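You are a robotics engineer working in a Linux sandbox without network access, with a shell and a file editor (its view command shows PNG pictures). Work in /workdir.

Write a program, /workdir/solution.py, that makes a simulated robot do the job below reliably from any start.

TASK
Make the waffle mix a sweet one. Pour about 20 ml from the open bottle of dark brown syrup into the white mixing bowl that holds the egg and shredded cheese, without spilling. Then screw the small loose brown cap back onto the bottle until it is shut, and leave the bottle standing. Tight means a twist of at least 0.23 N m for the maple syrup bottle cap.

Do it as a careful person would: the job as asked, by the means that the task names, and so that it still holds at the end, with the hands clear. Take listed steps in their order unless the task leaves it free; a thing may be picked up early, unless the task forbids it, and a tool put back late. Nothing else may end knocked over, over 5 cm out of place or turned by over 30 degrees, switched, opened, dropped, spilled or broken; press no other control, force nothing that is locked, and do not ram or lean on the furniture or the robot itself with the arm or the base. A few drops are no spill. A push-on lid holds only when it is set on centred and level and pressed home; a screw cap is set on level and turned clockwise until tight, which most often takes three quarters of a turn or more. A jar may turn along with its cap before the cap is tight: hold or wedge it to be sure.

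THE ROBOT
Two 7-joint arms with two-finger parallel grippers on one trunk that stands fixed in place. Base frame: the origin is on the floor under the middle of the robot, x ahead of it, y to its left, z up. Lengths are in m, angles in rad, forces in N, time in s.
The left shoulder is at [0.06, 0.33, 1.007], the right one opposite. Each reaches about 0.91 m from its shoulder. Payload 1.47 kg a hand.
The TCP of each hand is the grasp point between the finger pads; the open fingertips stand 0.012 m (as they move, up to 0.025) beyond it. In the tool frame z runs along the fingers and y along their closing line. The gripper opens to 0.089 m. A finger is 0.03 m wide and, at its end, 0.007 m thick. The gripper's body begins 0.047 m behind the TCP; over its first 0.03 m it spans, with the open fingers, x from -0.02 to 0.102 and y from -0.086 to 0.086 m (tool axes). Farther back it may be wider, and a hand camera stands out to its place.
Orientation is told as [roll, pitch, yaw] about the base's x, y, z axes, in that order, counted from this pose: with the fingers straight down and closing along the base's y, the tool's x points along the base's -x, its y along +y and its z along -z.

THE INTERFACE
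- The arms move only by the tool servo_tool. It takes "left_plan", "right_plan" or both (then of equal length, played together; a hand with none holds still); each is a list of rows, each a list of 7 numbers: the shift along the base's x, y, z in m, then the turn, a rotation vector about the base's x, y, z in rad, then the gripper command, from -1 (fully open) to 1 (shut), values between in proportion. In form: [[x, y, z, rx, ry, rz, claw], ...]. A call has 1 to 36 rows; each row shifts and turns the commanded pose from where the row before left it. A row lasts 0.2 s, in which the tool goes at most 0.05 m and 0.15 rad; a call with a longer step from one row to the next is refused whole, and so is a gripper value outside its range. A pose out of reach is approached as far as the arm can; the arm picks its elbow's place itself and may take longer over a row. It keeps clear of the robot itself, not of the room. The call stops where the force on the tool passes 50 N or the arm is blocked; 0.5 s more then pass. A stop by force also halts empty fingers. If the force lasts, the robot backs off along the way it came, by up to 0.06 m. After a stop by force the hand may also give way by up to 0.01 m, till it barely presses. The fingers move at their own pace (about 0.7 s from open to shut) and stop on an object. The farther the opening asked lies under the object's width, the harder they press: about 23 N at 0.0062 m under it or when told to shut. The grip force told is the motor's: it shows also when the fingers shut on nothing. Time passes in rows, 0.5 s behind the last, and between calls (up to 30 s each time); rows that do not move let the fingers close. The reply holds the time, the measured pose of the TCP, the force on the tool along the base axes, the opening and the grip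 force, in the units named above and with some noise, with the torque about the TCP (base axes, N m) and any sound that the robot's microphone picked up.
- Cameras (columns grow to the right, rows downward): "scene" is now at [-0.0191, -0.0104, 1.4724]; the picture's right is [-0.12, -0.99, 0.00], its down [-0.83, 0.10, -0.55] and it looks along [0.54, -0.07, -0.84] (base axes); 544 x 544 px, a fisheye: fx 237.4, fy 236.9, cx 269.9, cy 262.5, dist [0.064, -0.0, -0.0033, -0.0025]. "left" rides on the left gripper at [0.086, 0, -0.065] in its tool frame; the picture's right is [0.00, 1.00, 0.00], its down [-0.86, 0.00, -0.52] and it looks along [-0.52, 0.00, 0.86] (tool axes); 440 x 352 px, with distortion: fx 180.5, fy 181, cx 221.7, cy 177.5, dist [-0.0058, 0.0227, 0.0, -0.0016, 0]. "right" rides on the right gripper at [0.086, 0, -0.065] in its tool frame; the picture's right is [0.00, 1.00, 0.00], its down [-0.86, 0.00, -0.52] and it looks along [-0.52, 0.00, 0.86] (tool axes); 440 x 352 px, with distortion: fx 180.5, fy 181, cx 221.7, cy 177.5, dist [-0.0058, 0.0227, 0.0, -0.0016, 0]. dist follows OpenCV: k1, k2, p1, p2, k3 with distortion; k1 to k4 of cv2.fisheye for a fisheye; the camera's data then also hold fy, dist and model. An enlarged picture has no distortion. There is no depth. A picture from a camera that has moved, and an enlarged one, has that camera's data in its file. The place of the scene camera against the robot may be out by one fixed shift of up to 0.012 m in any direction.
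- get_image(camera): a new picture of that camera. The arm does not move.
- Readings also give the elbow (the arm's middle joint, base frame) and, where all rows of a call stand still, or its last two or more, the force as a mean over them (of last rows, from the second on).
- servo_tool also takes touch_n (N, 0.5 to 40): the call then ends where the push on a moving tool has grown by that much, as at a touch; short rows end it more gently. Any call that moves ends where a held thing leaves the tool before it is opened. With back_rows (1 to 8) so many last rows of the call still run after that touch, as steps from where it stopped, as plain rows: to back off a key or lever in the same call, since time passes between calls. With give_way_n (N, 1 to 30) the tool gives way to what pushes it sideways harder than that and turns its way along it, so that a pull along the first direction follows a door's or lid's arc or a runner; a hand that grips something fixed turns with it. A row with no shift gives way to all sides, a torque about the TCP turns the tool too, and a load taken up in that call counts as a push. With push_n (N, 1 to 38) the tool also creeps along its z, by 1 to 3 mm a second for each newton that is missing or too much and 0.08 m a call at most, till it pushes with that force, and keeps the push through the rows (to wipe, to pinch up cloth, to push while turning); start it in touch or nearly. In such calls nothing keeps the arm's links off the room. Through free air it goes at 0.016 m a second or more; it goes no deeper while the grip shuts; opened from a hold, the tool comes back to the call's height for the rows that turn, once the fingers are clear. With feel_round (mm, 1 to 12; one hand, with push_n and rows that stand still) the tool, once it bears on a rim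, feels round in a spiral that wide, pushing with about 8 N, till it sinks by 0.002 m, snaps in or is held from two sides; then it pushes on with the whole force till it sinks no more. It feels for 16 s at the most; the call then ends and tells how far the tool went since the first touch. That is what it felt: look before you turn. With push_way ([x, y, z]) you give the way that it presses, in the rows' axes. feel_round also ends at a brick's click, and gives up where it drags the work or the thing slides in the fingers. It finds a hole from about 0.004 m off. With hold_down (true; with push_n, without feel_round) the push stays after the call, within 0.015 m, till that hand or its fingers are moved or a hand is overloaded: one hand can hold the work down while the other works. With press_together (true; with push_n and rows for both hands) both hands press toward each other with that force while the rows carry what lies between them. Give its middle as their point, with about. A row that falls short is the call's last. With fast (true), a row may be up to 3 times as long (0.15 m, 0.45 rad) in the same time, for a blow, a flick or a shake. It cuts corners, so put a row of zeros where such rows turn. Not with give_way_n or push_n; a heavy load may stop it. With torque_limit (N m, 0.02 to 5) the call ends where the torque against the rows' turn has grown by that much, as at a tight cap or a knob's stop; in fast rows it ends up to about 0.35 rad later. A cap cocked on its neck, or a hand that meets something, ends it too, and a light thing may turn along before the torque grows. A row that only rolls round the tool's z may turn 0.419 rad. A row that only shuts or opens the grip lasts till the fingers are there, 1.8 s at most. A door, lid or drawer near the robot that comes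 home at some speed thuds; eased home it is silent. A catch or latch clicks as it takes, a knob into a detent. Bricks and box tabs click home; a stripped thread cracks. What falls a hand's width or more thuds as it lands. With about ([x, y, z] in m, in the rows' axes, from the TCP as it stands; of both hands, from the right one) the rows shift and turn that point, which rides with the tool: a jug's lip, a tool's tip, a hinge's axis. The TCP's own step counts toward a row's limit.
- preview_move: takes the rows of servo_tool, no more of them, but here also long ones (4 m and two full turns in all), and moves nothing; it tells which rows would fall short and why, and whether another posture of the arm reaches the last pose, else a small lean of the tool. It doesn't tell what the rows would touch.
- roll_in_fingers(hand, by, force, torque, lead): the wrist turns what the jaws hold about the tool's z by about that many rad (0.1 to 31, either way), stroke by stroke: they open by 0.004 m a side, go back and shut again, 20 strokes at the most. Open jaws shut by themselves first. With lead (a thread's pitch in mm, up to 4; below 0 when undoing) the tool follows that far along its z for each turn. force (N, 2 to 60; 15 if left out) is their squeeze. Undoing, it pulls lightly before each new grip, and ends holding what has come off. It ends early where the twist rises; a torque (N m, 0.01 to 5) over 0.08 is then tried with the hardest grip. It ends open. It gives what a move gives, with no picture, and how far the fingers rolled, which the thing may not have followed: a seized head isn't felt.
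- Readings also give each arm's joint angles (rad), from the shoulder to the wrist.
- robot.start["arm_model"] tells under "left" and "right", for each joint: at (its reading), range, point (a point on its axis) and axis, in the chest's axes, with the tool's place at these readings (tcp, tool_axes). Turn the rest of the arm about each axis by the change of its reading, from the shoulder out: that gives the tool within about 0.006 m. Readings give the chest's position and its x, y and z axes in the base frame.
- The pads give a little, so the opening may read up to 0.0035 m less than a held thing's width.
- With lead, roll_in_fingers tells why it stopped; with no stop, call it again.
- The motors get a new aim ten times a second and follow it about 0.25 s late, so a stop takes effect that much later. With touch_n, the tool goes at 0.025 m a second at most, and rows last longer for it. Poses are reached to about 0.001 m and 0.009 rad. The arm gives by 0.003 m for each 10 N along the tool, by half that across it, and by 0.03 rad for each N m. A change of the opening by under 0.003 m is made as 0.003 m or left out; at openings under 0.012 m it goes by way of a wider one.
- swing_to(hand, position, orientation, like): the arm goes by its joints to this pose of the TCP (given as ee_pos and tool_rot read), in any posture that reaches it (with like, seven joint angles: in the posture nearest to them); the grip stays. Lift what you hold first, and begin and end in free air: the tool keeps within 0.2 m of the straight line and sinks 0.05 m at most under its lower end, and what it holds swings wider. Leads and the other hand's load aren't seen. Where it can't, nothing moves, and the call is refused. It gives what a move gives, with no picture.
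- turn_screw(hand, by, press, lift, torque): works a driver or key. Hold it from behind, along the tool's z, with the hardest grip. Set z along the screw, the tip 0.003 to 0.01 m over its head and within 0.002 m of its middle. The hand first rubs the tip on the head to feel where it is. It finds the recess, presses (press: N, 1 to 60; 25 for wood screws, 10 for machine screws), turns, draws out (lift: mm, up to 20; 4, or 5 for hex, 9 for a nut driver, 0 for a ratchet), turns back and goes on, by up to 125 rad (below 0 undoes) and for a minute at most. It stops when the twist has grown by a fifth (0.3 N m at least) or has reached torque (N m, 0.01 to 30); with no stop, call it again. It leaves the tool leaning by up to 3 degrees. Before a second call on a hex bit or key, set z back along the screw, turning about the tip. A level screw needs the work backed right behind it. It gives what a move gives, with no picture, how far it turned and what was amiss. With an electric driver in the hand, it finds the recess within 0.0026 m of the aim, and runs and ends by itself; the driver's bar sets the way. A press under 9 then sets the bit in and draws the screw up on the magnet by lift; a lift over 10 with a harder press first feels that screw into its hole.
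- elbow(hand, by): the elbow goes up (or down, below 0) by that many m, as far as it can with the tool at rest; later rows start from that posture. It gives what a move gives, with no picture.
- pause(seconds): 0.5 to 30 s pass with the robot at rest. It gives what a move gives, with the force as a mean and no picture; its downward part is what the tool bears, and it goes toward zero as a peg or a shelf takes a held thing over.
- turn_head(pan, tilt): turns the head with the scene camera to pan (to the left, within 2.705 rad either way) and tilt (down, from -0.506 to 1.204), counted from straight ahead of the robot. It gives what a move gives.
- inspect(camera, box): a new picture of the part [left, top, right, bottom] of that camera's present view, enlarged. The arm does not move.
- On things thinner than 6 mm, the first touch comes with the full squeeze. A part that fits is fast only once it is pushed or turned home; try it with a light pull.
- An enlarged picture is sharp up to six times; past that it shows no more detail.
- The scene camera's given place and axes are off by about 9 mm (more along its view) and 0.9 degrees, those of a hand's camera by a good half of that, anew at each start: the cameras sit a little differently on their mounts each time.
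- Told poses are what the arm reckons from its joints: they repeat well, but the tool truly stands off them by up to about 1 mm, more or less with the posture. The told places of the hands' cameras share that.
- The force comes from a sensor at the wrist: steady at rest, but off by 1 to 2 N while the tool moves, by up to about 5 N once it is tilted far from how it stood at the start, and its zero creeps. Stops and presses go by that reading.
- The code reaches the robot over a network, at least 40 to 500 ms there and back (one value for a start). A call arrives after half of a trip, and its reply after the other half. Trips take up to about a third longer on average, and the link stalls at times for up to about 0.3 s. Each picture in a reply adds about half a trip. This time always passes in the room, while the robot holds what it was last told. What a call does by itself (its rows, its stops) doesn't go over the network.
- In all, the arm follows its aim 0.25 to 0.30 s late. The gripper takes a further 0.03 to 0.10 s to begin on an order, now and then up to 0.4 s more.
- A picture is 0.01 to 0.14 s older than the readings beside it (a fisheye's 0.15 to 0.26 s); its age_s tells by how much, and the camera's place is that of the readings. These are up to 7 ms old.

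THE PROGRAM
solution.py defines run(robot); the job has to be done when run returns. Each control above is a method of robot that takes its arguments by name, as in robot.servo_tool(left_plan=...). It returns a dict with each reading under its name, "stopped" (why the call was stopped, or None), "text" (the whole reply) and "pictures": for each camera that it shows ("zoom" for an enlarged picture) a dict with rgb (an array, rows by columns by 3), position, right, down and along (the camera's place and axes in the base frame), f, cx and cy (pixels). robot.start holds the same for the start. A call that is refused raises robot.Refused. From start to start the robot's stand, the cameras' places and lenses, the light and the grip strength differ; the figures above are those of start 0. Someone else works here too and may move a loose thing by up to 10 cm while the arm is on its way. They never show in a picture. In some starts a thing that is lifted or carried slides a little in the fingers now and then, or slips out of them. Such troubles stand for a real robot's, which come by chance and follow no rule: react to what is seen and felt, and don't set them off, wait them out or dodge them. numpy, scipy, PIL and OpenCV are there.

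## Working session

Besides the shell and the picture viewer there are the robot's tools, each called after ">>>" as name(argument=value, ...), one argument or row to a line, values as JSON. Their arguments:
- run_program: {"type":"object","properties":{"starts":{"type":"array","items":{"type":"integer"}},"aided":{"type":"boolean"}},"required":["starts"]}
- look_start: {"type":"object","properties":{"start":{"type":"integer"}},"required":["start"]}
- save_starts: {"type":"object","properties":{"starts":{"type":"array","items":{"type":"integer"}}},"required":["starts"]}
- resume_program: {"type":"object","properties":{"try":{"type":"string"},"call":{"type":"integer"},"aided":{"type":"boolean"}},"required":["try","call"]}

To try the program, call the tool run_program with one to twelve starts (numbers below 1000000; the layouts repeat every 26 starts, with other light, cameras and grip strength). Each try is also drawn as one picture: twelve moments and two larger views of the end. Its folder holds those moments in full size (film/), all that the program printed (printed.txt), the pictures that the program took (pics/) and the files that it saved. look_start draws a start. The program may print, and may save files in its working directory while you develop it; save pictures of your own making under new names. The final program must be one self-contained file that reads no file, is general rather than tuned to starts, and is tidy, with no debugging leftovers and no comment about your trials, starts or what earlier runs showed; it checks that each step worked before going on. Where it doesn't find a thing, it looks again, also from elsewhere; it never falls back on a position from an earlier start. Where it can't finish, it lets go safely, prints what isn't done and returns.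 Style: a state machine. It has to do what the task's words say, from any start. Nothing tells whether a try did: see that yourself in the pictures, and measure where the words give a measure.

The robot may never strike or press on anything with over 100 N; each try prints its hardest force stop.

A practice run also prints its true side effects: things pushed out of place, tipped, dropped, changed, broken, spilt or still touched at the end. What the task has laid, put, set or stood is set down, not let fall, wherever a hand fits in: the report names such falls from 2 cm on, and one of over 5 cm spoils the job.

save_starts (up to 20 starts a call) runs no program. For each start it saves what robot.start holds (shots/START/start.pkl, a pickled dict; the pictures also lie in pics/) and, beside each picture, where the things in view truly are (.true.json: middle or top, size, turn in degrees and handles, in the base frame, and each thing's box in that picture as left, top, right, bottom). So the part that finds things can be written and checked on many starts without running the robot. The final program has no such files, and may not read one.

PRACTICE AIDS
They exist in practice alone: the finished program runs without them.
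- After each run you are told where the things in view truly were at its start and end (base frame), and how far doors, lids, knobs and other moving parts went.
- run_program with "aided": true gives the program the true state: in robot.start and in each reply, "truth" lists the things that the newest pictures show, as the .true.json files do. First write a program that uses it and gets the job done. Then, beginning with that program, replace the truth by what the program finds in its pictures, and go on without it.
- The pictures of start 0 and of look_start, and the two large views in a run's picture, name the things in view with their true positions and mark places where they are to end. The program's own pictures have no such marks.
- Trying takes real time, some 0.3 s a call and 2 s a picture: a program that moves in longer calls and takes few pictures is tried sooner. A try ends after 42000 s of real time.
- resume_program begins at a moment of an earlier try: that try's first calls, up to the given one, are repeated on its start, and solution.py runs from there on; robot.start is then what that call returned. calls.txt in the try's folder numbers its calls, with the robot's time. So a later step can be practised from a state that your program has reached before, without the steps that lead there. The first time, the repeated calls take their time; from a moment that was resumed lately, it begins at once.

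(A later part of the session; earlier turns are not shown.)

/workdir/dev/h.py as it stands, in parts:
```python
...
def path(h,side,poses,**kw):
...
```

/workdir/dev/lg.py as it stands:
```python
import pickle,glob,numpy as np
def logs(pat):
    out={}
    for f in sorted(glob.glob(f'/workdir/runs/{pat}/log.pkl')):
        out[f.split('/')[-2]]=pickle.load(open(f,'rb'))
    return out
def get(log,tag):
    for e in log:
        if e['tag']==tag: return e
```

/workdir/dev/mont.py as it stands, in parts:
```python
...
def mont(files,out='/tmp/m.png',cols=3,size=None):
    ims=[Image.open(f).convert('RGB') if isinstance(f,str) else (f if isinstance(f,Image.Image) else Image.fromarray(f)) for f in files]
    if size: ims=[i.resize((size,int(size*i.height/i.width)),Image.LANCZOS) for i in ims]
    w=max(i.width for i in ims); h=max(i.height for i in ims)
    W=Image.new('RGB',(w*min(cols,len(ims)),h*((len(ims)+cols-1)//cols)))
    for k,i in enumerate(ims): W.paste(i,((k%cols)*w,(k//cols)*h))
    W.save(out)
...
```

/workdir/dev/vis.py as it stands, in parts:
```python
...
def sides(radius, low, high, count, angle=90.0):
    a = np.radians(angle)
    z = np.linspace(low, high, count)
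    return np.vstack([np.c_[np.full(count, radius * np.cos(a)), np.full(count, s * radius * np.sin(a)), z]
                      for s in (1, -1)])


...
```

View /tmp/m.png

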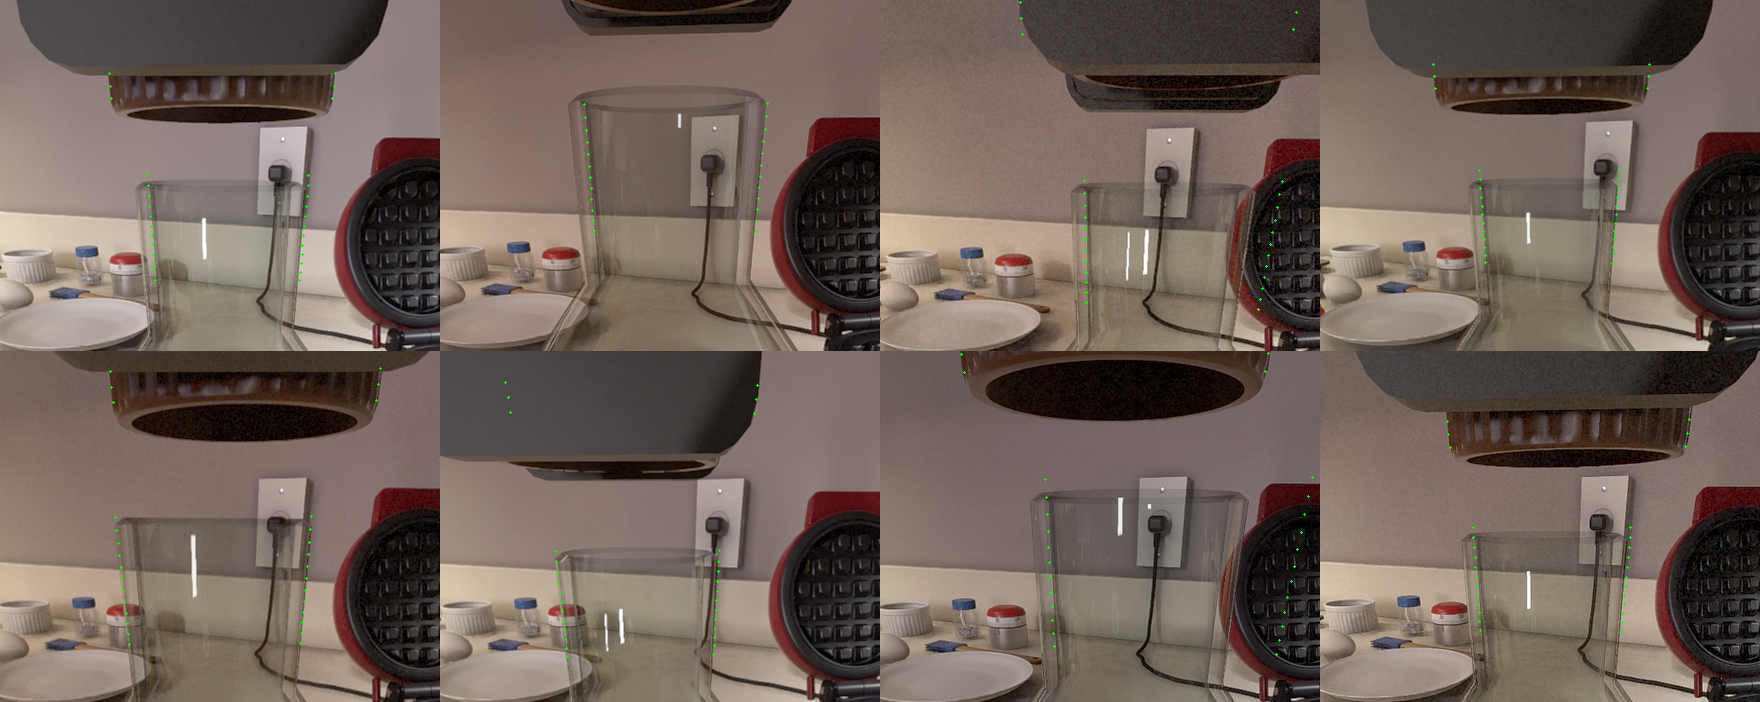

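```bash
mkdir -p /workdir/src; cd /workdir/src; cat > a_head.py <<'EOF'
"""Pours 20 ml of syrup into the mixing bowl, then screws the cap back on the bottle.

The right hand works the bottle from the side, the left hand the cap from above.
Places are in the base frame, in metres; a thing's "foot" is the middle of its underside.
"""

import cv2
import numpy as np
from scipy.ndimage import distance_transform_edt, map_coordinates
from scipy.optimize import brentq, least_squares
from scipy.spatial.transform import Rotation

UP = np.array([0.0, 0.0, 1.0])

# The things
WORKTOP_HEIGHT = 0.92
BOWL_RADIUS, BOWL_HEIGHT = 0.0825, 0.053
CAP_RADIUS, CAP_HEIGHT = 0.0143, 0.016
BOTTLE_RADIUS, BOTTLE_HEIGHT, SHOULDER_HEIGHT = 0.028, 0.165, 0.113
SYRUP_RADIUS = 0.026
CAVITY_HEIGHTS = (0.003, SHOULDER_HEIGHT, 0.130, 0.143, BOTTLE_HEIGHT)
CAVITY_RADII = (SYRUP_RADIUS, SYRUP_RADIUS, 0.0207, 0.010, 0.010)
ML_PER_METRE = 1e6 * np.pi * SYRUP_RADIUS ** 2


class Trouble(Exception):
    """A step did not work."""


def unit(vectors):
    return vectors / (np.linalg.norm(vectors, axis=-1, keepdims=True) + 1e-12)


def apart(a, b):
    """The distance between two places as seen from above."""
    return np.linalg.norm((a - b)[..., :2], axis=-1)


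def grid(centre, span, step):
    ticks = np.arange(-span, span + step / 2, step)
    x, y = np.meshgrid(ticks, ticks)
    return centre + np.c_[x.ravel(), y.ravel(), np.zeros(x.size)]


EOF
cat > b_vision.py <<'EOF'
# ---------------------------------------------------------------- pictures


class View:
    """A picture with its camera model and the colour features that tell the things apart."""

    def __init__(self, picture, eye_shift=0.0):
        self.picture = picture
        self.eye = np.asarray(picture["position"], float) + eye_shift
        self.axes = np.array([picture["right"], picture["down"], picture["along"]], float)
        rgb = cv2.GaussianBlur(picture["rgb"].astype(np.float32), (0, 0), 0.8)
        red, green, blue = np.moveaxis(rgb + 5.0, 2, 0)
        self.tan = np.maximum(green - 0.5 * blue, 1.0)
        self.yellow = np.log((red + green) / (2 * blue))
        self.red = np.log(red / green)

    def project(self, points):
        x, y, z = np.moveaxis((points - self.eye) @ self.axes.T, -1, 0)
        lens = self.picture
        k = lens.get("dist")
        if lens.get("model") == "fisheye":
            radial = np.hypot(x, y) + 1e-9
            angle = np.arctan2(radial, z)
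            scale = angle * np.polyval([k[3], k[2], k[1], k[0], 1.0], angle ** 2) / radial
            a, b = x * scale, y * scale
        else:
            a, b = x / np.maximum(z, 1e-3), y / np.maximum(z, 1e-3)
            if k is not None:
                r2 = np.minimum(a * a + b * b, 3.0)
                scale = np.polyval([k[4], k[1], k[0], 1.0], r2)
                a, b = (a * scale + 2 * k[2] * a * b + k[3] * (r2 + 2 * a * a),
                        b * scale + 2 * k[3] * a * b + k[2] * (r2 + 2 * b * b))
        return np.stack([lens["f"] * a + lens["cx"], lens.get("fy", lens["f"]) * b + lens["cy"]], -1)

    @staticmethod
    def read(feature, pixels):
        return map_coordinates(feature, [pixels[..., 1], pixels[..., 0]], order=1, cval=np.nan)

    def place(self, feet, shape):
        """Stands a shape, given as (away from the eye, leftward, up), on each foot."""
        feet = feet[..., None, :]
        away = unit((feet - self.eye) * [1, 1, 0])
        return feet + shape[:, :1] * away + shape[:, 1:2] * np.cross(UP, away) + shape[:, 2:] * UP

    def at(self, feature, feet, shape):
        return self.read(feature, self.project(self.place(feet, shape)))

    def darkness(self, feet, inner, outer):
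        """For each foot and pair of points, how much darker the inner one is: -1 to 1."""
        inside, outside = self.at(self.tan, feet, inner), self.at(self.tan, feet, outer)
        return np.nan_to_num(np.clip(2.5 * (outside - inside) / (outside + inside), -1, 1))

    def box(self, points, margin):
        """A box of the picture's own shape that holds these points."""
        size = np.array(self.picture["rgb"].shape[1::-1], float)
        pixels = self.project(points)
        low, high = pixels.min(0), pixels.max(0)
        half = size / 2 * min(1.0, margin * np.max((high - low) / size))
        middle = np.clip((low + high) / 2, half, size - half)
        return [int(round(edge)) for edge in (*(middle - half), *(middle + half))]


def arc(radius, height, first, last, count):
    """Points round an upright axis; 0 degrees is the side away from the eye."""
    angles = np.radians(np.linspace(first, last, count))
    return np.c_[radius * np.cos(angles), radius * np.sin(angles), np.full(count, height)]


def column(view, foot, radius, height, count, grow=0.0, top_radius=None):
    """The outline of an upright cylinder in four equal parts: far top, both sides, near bottom."""
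    grazing = 90 + np.degrees(np.arcsin(min(radius / apart(foot, view.eye), 0.9)))
    rise = np.linspace(0.1, 0.9, count)[:, None] * height * UP
    return np.vstack([arc((top_radius or radius) + grow, height + grow / 2, -72, 72, count),
                      arc(radius + grow, 0.0, grazing, grazing, count) + rise,
                      arc(radius + grow, 0.0, -grazing, -grazing, count) + rise,
                      arc(radius + grow, -grow / 2, 122, 238, count)])


def search_column(view, feet, radius, heights, blur):
    """The score, foot and height of the dark cylinder that stands out best on all sides."""
    best = (-1.0, feet[0], heights[0])
    for height in heights:
        inner, outer = (column(view, feet.mean(0), radius, height, 6, grow) for grow in (-blur, blur))
        parts = view.darkness(feet, inner, outer).reshape(len(feet), 4, -1).mean(2)
        scores = (parts.mean(1) + parts.min(1)) / 2
        if scores.max() > best[0]:
            best = (scores.max(), feet[scores.argmax()], height)
    return best


def fit_outline(view, feature, outline, guess, reaches, least):
    """Moves outline(values, grow) onto edges where the feature rises outward by at least `least`.

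    Gives the fitted values and, for each point of the outline, whether an edge lies on it.
    """
    values = np.array(guess, float)
    for reach in reaches:
        points = view.project(outline(values, 0.0))
        outward = view.project(outline(values, 0.001)) - points
        tangent = np.gradient(points, axis=0)
        normal = unit(np.c_[tangent[:, 1], -tangent[:, 0]])
        normal *= np.sign(np.sum(normal * outward, 1))[:, None]
        per_mm = np.median(np.linalg.norm(outward, axis=1))
        steps = np.arange(-reach * per_mm - 2.5, reach * per_mm + 2.51, 0.5)
        profile = view.read(feature, points[:, None] + steps[:, None] * normal[:, None])
        rise = np.nan_to_num(profile[:, 6:] - profile[:, :-6])
        peak = 1 + np.argmax(rise[:, 1:-1], 1)
        before, at, after = (rise[np.arange(len(peak)), peak + k] for k in (-1, 0, 1))
        between = np.clip((before - after) / np.minimum(before - 2 * at + after, -1e-6), -1, 1)
        edges = points + (steps[peak + 3] + between / 4)[:, None] * normal
        weight = (at > least) * np.sqrt(np.clip(at / (3 * least), 0, 1))

        def misses(trial):
            return np.sum((view.project(outline(trial, 0.0)) - edges) * normal, 1)

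        values = least_squares(lambda trial: weight * misses(trial), values, loss="cauchy",
                               f_scale=max(0.6, 0.15 * reach * per_mm), x_scale=0.001, max_nfev=20).x
    return values, (weight > 0) & (np.abs(misses(values)) < max(1.2, 0.5 * per_mm))


def spot_bowl(view, feet):
    """The foot at which a white wall lies round a yellow filling, or None."""
    filling = np.vstack([arc(0.012, 0.035, 0, 300, 6), arc(0.034, 0.035, 0, 330, 12)])
    wall = view.at(view.yellow, feet, arc(0.073, 0.048, -110, 110, 16))
    around = view.at(view.yellow, feet, arc(0.095, BOWL_HEIGHT, -110, 110, 16))
    white = np.percentile(wall, 75, axis=1)
    scores = np.percentile(view.at(view.yellow - view.red, feet, filling), 30, axis=1) - white
    scores = np.nan_to_num(np.minimum(scores, 0.5) + np.minimum(around.mean(1) - white, 0.3))
    return feet[scores.argmax()] if scores.max() > 0.35 else None


def measure_bowl(view, near):
    """The bowl's foot from its rim, whose size tells the distance; None if it isn't there."""
    foot = spot_bowl(view, grid(near, 0.04, 0.004))
    if foot is None:
        return None

    def outline(values, grow):
        return view.place(values, arc(BOWL_RADIUS + grow, BOWL_HEIGHT, -125, 125, 100))

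    foot, on_edge = fit_outline(view, view.yellow, outline, foot, (10, 5, 2, 2), 0.06)
    return foot if on_edge.mean() > 0.45 else None


def spot_bottle(view, near, span, step):
    """The foot and rough syrup level of the bottle, or None."""
    score, foot, level = search_column(view, grid(near, span, step), BOTTLE_RADIUS - 0.001,
                                       np.arange(0.04, SHOULDER_HEIGHT, 2 * step), step + 0.002)
    return (foot, level) if score > 0.6 else None


def measure_bottle(view, near):
    """The bottle's foot and the syrup's level from a close picture, or None."""
    spotted = spot_bottle(view, near, 0.015, 0.0025)
    if spotted is None:
        return None
    foot, level = spotted

    def outline(values, grow):
        shape = column(view, values[:3], BOTTLE_RADIUS, values[3], 32, grow, SYRUP_RADIUS)
        shape[:, 1] += values[4] * shape[:, 2] / SHOULDER_HEIGHT
        return view.place(values[:3], shape)

    ground = np.nanmedian(view.at(view.tan, foot, arc(0.035, 0.0, 100, 260, 20)))
    values, on_edge = fit_outline(view, view.tan, outline, [*foot, level, 0.0], (5, 3, 1.5, 1.2), 0.05 * ground)
    return (values[:3], values[3]) if on_edge.reshape(4, -1).mean(1).min() > 0.4 and on_edge.mean() > 0.7 else None


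def spot_cap(view, near, span, step):
    """The foot of the cap, or None."""
    feet = grid(near, span, step)
    reddish = view.at(view.red, feet, arc(0.006, CAP_HEIGHT, 0, 300, 6)).mean(1) > 0.2
    if not reddish.any():
        return None
    score, foot, _ = search_column(view, feet[reddish], CAP_RADIUS, [CAP_HEIGHT], step + 0.002)
    return foot if score > 0.4 else None


def measure_cap(view, near):
    """The cap's foot from a close picture, or None."""
    foot = spot_cap(view, near, 0.008, 0.001)
    if foot is None:
        return None

    def outline(values, grow):
        return view.place(values, column(view, values, CAP_RADIUS, CAP_HEIGHT, 24, grow))

    ground = np.nanmedian(view.at(view.tan, foot, arc(0.024, 0.0, 0, 340, 18)))
    foot, on_edge = fit_outline(view, view.tan, outline, foot, (3, 1.5, 1.0, 0.8), 0.05 * ground)
    return foot if on_edge.mean() > 0.65 else None


EOF
cat > mk.sh <<'EOF'
#!/bin/sh
cd /workdir/src; cat [a-z]_*.py > /workdir/dev/sol.py
EOF
chmod +x mk.sh; ./mk.sh; cd ../dev; cat > t7.py <<'EOF'
from sol import *; from lg import *; from mont import *
import time,pickle,sys
np.set_printoptions(precision=1,suppress=True,linewidth=160)
BN,WN,CN='maple syrup bottle','white mixing bowl','maple syrup bottle cap'
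def tr(log,n,i):
    for e in log[i:]:
        if n in e['truth']: return np.r_[e['truth'][n]['centre'][:2],0.934]
L=logs('01[13]*')
for k,log in L.items():
    t=time.time()
    v=View(get(log,'scene')['pic']); W=tr(log,WN,0); B=tr(log,BN,0); C=tr(log,CN,0)
    f=spot_bowl(v,grid(np.array([0.75,0,WORKTOP_HEIGHT]),0.5,0.008))
    z=View(get(log,'scene_zoom')['pic']); w=measure_bowl(z,f)
    b=spot_bottle(z,w,0.3,0.006); c=spot_cap(z,w,0.3,0.003)
    print(k,(f-W)*1000,(w-W)*1000,'b',None if b is None else ((b[0]-B-w+W)*1000,round(b[1],3)),'c',None if c is None else (c-C-w+W)*1000,round(time.time()-t,1))
    e=get(log,'right_near_zoom') or get(log,'near_zoom'); v=View(e['pic']); m=measure_bottle(v,B)
    s='   bottle '+str(None if m is None else ((m[0]-B)*1000,round(m[1]*1000,2)))
    e=get(log,'left_above')
    if e:
        c=spot_cap(View(e['pic']),C,0.12,0.003); m=measure_cap(View(get(log,'left_above_zoom')['pic']),c); s+=f' cap {(c-C)*1000} {None if m is None else (m-C)*1000}'
    print(s)
EOF
python t7.py
```

```text
011_start1 [  1.   1. -14.] [  1.3  -1.9 -13.5] b (array([ 67., -13.,   0.]), np.float64(0.04)) c [-1. -5.  0.] 0.6
   bottle (array([ 1.2, -0.4,  3.1]), np.float64(81.36)) cap [-102.   51.    0.] None
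011_start2 [  7.   1. -14.] [-4.9 -3.5 -4.5] b (array([ 67., -13.,   0.]), np.float64(0.04)) c [ 2. -2.  0.] 0.5
   bottle (array([-0.9, -2.6, 13.2]), np.float64(80.16)) cap [ 3. -3.  0.] [ -0.  -12.4 -12.6]
011_start3 [ 31.  15. -14.] [-20.    1.9  16. ] b (array([37., -1.,  0.]), np.float64(0.04)) c [ 2. -2.  0.] 0.5
   bottle (array([-2.8, -7.4,  3. ]), np.float64(71.27)) cap [0. 9. 0.] [-2.   0.9 -4.9]
011_start4 [ -7.   9. -14.] [-15.    7.8  -5.8] b (array([43., -7.,  0.]), np.float64(0.052)) c [ 2. -2.  0.] 0.5
   bottle (array([14. , -2.3,  3.5]), np.float64(84.74)) cap [6. 6. 0.] [  5.6  -6.6 -13.3]
011_start5 [ 39.   1. -14.] [ 7.2 -9.4  4. ] b (array([ 43., -13.,   0.]), np.float64(0.064)) c [-7. -5.  0.] 0.5
   bottle (array([-8.1,  2.8,  4.5]), np.float64(91.51)) cap [0. 6. 0.] [-2.7  1.3 -0.5]
011_start6 [-25.  15. -14.] [-35.6   8.   -6.8] b (array([67., -7.,  0.]), np.float64(0.04)) c [11.  1.  0.] 0.5
   bottle (array([4.5, 3.8, 0.6]), np.float64(76.83)) cap [-3.  0.  0.] [-6.5 -6.7 -3.7]
011_start7 [ 17.  25. -14.] [ 5.4 19.9 -9.1] b (array([ 43., -13.,   0.]), np.float64(0.04)) c [ 2. -2.  0.] 0.5
   bottle (array([-11.8,  -4.5,   6.8]), np.float64(74.43)) cap [0. 9. 0.] [-1.4  2.4 -3.5]
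011_start8 [ -1.  25. -14.] [ 14.7  24.1 -27.4] b (array([ 7., -7.,  0.]), np.float64(0.076)) c [5. 1. 0.] 0.5
   bottle (array([ 4.1, -1.4,  3.1]), np.float64(87.82)) cap [3. 0. 0.] [ 0.3 -5.9 -3.1]
013_start11 [ 23.  17. -14.] [-13.1   5.2   3.2] b (array([ 1., -1.,  0.]), np.float64(0.04)) c [ 2. -2.  0.] 0.5
   bottle (array([0.8, 1.5, 5.6]), np.float64(85.36))
013_start12 [ 31.  15. -14.] [-12.5   7.   16.2] b (array([49., -7.,  0.]), np.float64(0.04)) c [ 5. -2.  0.] 0.6
   bottle None
```

```bash
cd /workdir/src; python - <<'EOF'
import re
s=open('b_vision.py').read()
old=s[s.index("    def darkness"):s.index("    def box")]
new='''    def darkness(self, feet, inner, outer):
        """For each foot and pair of points, how much darker the inner one is: -1 to 1."""
        inside, outside = self.at(self.tan, feet, inner), self.at(self.tan, feet, outer)
        black = 0.33 * np.percentile(np.nan_to_num(outside), 70, axis=-1, keepdims=True) + 4.0
        inside, outside = np.maximum(inside, black), np.maximum(outside, black)
        return np.nan_to_num(np.clip(2.5 * (outside - inside) / (outside + inside), -1, 1))

'''
s=s.replace(old,new)
open('b_vision.py','w').write(s)
EOF
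./mk.sh; cd ../dev; cat > t8.py <<'EOF'
from sol import *; from lg import *; from mont import *
np.set_printoptions(precision=2,suppress=True,linewidth=160)
BN,WN,CN='maple syrup bottle','white mixing bowl','maple syrup bottle cap'
def tr(log,n,i):
    for e in log[i:]:
        if n in e['truth']: return np.r_[e['truth'][n]['centre'][:2],0.934]
def two(v,T,span,step,r,hs,ex):
    f=grid(T,span,step); n=apart(f,T)<ex
    a=search_column(v,f[n],r,hs,step+0.002); b=search_column(v,f[~n],r,hs,step+0.002)
    return f"{a[0]:.2f} {(a[1]-T)[:2]*1000} {a[2]:.3f} | {b[0]:.2f} {(b[1]-T)[:2]*1000}"
L=logs('01[13]*'); ims=[]
for k,log in L.items():
    W=tr(log,WN,0); B=tr(log,BN,0); C=tr(log,CN,0)
    z=View(get(log,'scene_zoom')['pic']); w=measure_bowl(z,W); d=w-W
    print(k,'SB',two(z,B+d,0.3,0.006,0.027,np.arange(0.04,0.113,0.012),0.02),'SC',two(z,C+d,0.3,0.003,CAP_RADIUS,[CAP_HEIGHT],0.015))
    if get(log,'left_above'):
        print('    RB',two(View(get(log,'right_far')['pic']),B,0.13,0.005,0.027,np.arange(0.04,0.113,0.01),0.03),'LC',two(View(get(log,'left_above')['pic']),C,0.12,0.002,CAP_RADIUS,[CAP_HEIGHT],0.02))
    t=z.tan/np.percentile(z.tan,95); ims.append((np.clip(t,0,1)*255).astype(np.uint8)[60:400])
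mont(ims[:6],cols=3)
EOF
python t8.py
```

```text
011_start1 SB 0.87 [12.  6.] 0.088 | 0.68 [24.  0.] SC 0.87 [ 0. -6.] 0.016 | 0.56 [282. 237.]
    RB 0.92 [10.  5.] 0.080 | 0.61 [35. -5.] LC 0.67 [6. 0.] 0.016 | 0.61 [-98.  48.]
011_start2 SB 0.86 [6. 6.] 0.076 | 0.60 [-288.  108.] SC 0.85 [ 9. -3.] 0.016 | 0.57 [15.  0.]
    RB 0.88 [10.  0.] 0.090 | 0.54 [50. -5.] LC 0.80 [ 2. -2.] 0.016 | 0.56 [-112.   48.]
011_start3 SB 0.80 [6. 6.] 0.076 | 0.68 [-288.   42.] SC 0.84 [ 0. -6.] 0.016 | 0.53 [15.  0.]
    RB 0.90 [ -5. -10.] 0.070 | 0.51 [35. -5.] LC 0.76 [0. 8.] 0.016 | 0.63 [-108.   44.]
011_start4 SB 0.86 [12.  6.] 0.088 | 0.65 [-240.  108.] SC 0.87 [-3. -6.] 0.016 | 0.53 [288. 243.]
    RB 0.90 [20.  0.] 0.090 | 0.64 [30. -5.] LC 0.78 [6. 4.] 0.016 | 0.52 [-94.  46.]
011_start5 SB 0.83 [0. 0.] 0.100 | 0.66 [24.  0.] SC 0.87 [-3. -6.] 0.016 | 0.51 [294. 243.]
    RB 0.88 [0. 5.] 0.090 | 0.53 [45.  0.] LC 0.79 [0. 4.] 0.016 | 0.62 [-106.   50.]
011_start6 SB 0.81 [6. 6.] 0.076 | 0.69 [-282.   42.] SC 0.84 [ 0. -3.] 0.016 | 0.60 [15.  3.]
    RB 0.92 [10. 10.] 0.070 | 0.57 [45. 10.] LC 0.72 [-2. -2.] 0.016 | 0.58 [-110.   40.]
011_start7 SB 0.83 [12.  0.] 0.076 | 0.66 [-252.  108.] SC 0.83 [ 3. -3.] 0.016 | 0.52 [300. 252.]
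    RB 0.85 [0. 0.] 0.070 | 0.53 [50. -5.] LC 0.76 [0. 8.] 0.016 | 0.59 [-102.   48.]
011_start8 SB 0.88 [0. 0.] 0.088 | 0.61 [-294.  108.] SC 0.89 [-3. -3.] 0.016 | 0.53 [300. 252.]
    RB 0.89 [10.  5.] 0.090 | 0.60 [50. -5.] LC 0.76 [2. 0.] 0.016 | 0.53 [-112.   50.]
013_start11 SB 0.84 [12.  6.] 0.088 | 0.58 [-288.  114.] SC 0.83 [ 0. -6.] 0.016 | 0.55 [291. 243.]
013_start12 SB 0.89 [0. 6.] 0.088 | 0.67 [-288.   42.] SC 0.85 [ 9. -3.] 0.016 | 0.65 [15.  0.]
```

View /tmp/m.png

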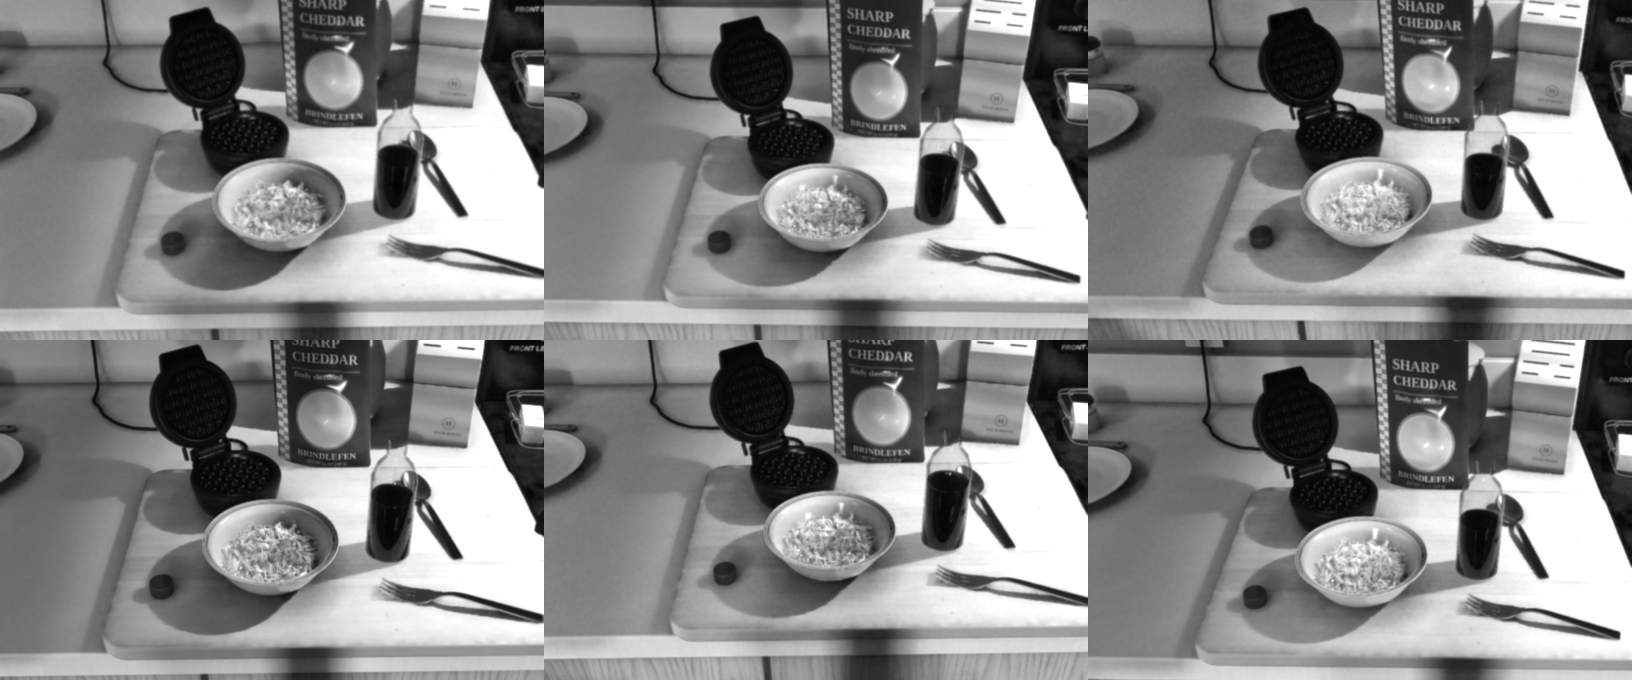

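```bash
cd /workdir; grep -h -m3 -A3 "rolled\|twist" runs/011_start1/printed.txt | cut -c1-900 | head; python - <<'EOF'
import sys; sys.path.insert(0,'dev')
from lg import *
log=logs('011_start1')['011_start1']
print(get(log,'right_done')['read'].keys())
for t in ['right_seated','right_spot_open','left_grip','right_near2']:
    r=get(log,t)['read']; print(t,{k:r[k] for k in r if 'force' in k or 'pos' in k and 'ee' in k})
EOF
```

```text
>> ['time_s: 105.8', 'fingers rolled: 4.398', 'strokes: 3', 'stopped: the twist at the wrist rose to the torque asked for']
 105.8 [0.564, 0.147, 1.1146] [0.002, 0.001, 1.299] F [-0.3, -0.1, 0.0] T [0.02, -0.05, 0.02] op 0.0425 0.1 q [-0.15, 0.276, 0.621, 1.321, -0.157, 1.593, -1.393] the twist at the wrist rose to the torque asked for
done 105.8 [0.562, 0.144, 1.094] 0 in tool [ 3.4  1.1 20.6] 0.0425
done 105.8 [0.561, 0.144, 1.017] 0 in tool [ 2.8 -0.1 -0.5] 0.0532
dict_keys(['stopped', 'time_s', 'left_ee_pos', 'left_tool_rot', 'left_force', 'left_mean force', 'left_ft_torque', 'left_opening', 'left_finger_force', 'left_joint angles', 'left_elbow', 'right_ee_pos', 'right_tool_rot', 'right_force', 'right_mean force', 'right_ft_torque', 'right_opening', 'right_finger_force', 'right_joint angles', 'right_elbow', 'chest position', 'chest axes', 'head pan, tilt', 'fingers rolled', 'strokes'])
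right_seated {'left_ee_pos': [0.5648, 0.1458, 1.1171], 'left_force': [0.2, -1.2, 0.9], 'left_mean force': [-0.01, -0.38, 6.86], 'left_finger_force': 28.0, 'right_ee_pos': [0.562, 0.1435, 1.0139], 'right_force': [1.5, 1.4, -1.2], 'right_mean force': [1.53, 0.35, -1.11], 'right_finger_force': 27.9}
right_spot_open {'left_ee_pos': [0.5455, 0.2633, 1.146], 'left_force': [-0.1, 0.2, 0.1], 'left_finger_force': 27.8, 'right_ee_pos': [0.5625, 0.143, 1.014], 'right_force': [1.8, 0.0, -1.3], 'right_finger_force': 0.0}
left_grip {'left_ee_pos': [0.6302, 0.1506, 0.9622], 'left_force': [-0.2, 0.2, 0.1], 'left_mean force': [-0.1, 0.2, -0.06], 'left_finger_force': 28.3, 'right_ee_pos': [0.6399, -0.13, 1.0636], 'right_force': [0.6, 0.0, -0.5], 'right_mean force': [0.35, -0.07, -0.35], 'right_finger_force': 0.1}
right_near2 {'left_ee_pos': [0.5745, 0.1888, 1.12], 'left_force': [0.0, 0.5, 0.1], 'left_finger_force': 0.0, 'right_ee_pos': [0.6394, -0.1302, 1.0633], 'right_force': [0.7, 0.0, -0.6], 'right_finger_force': 0.0}
```

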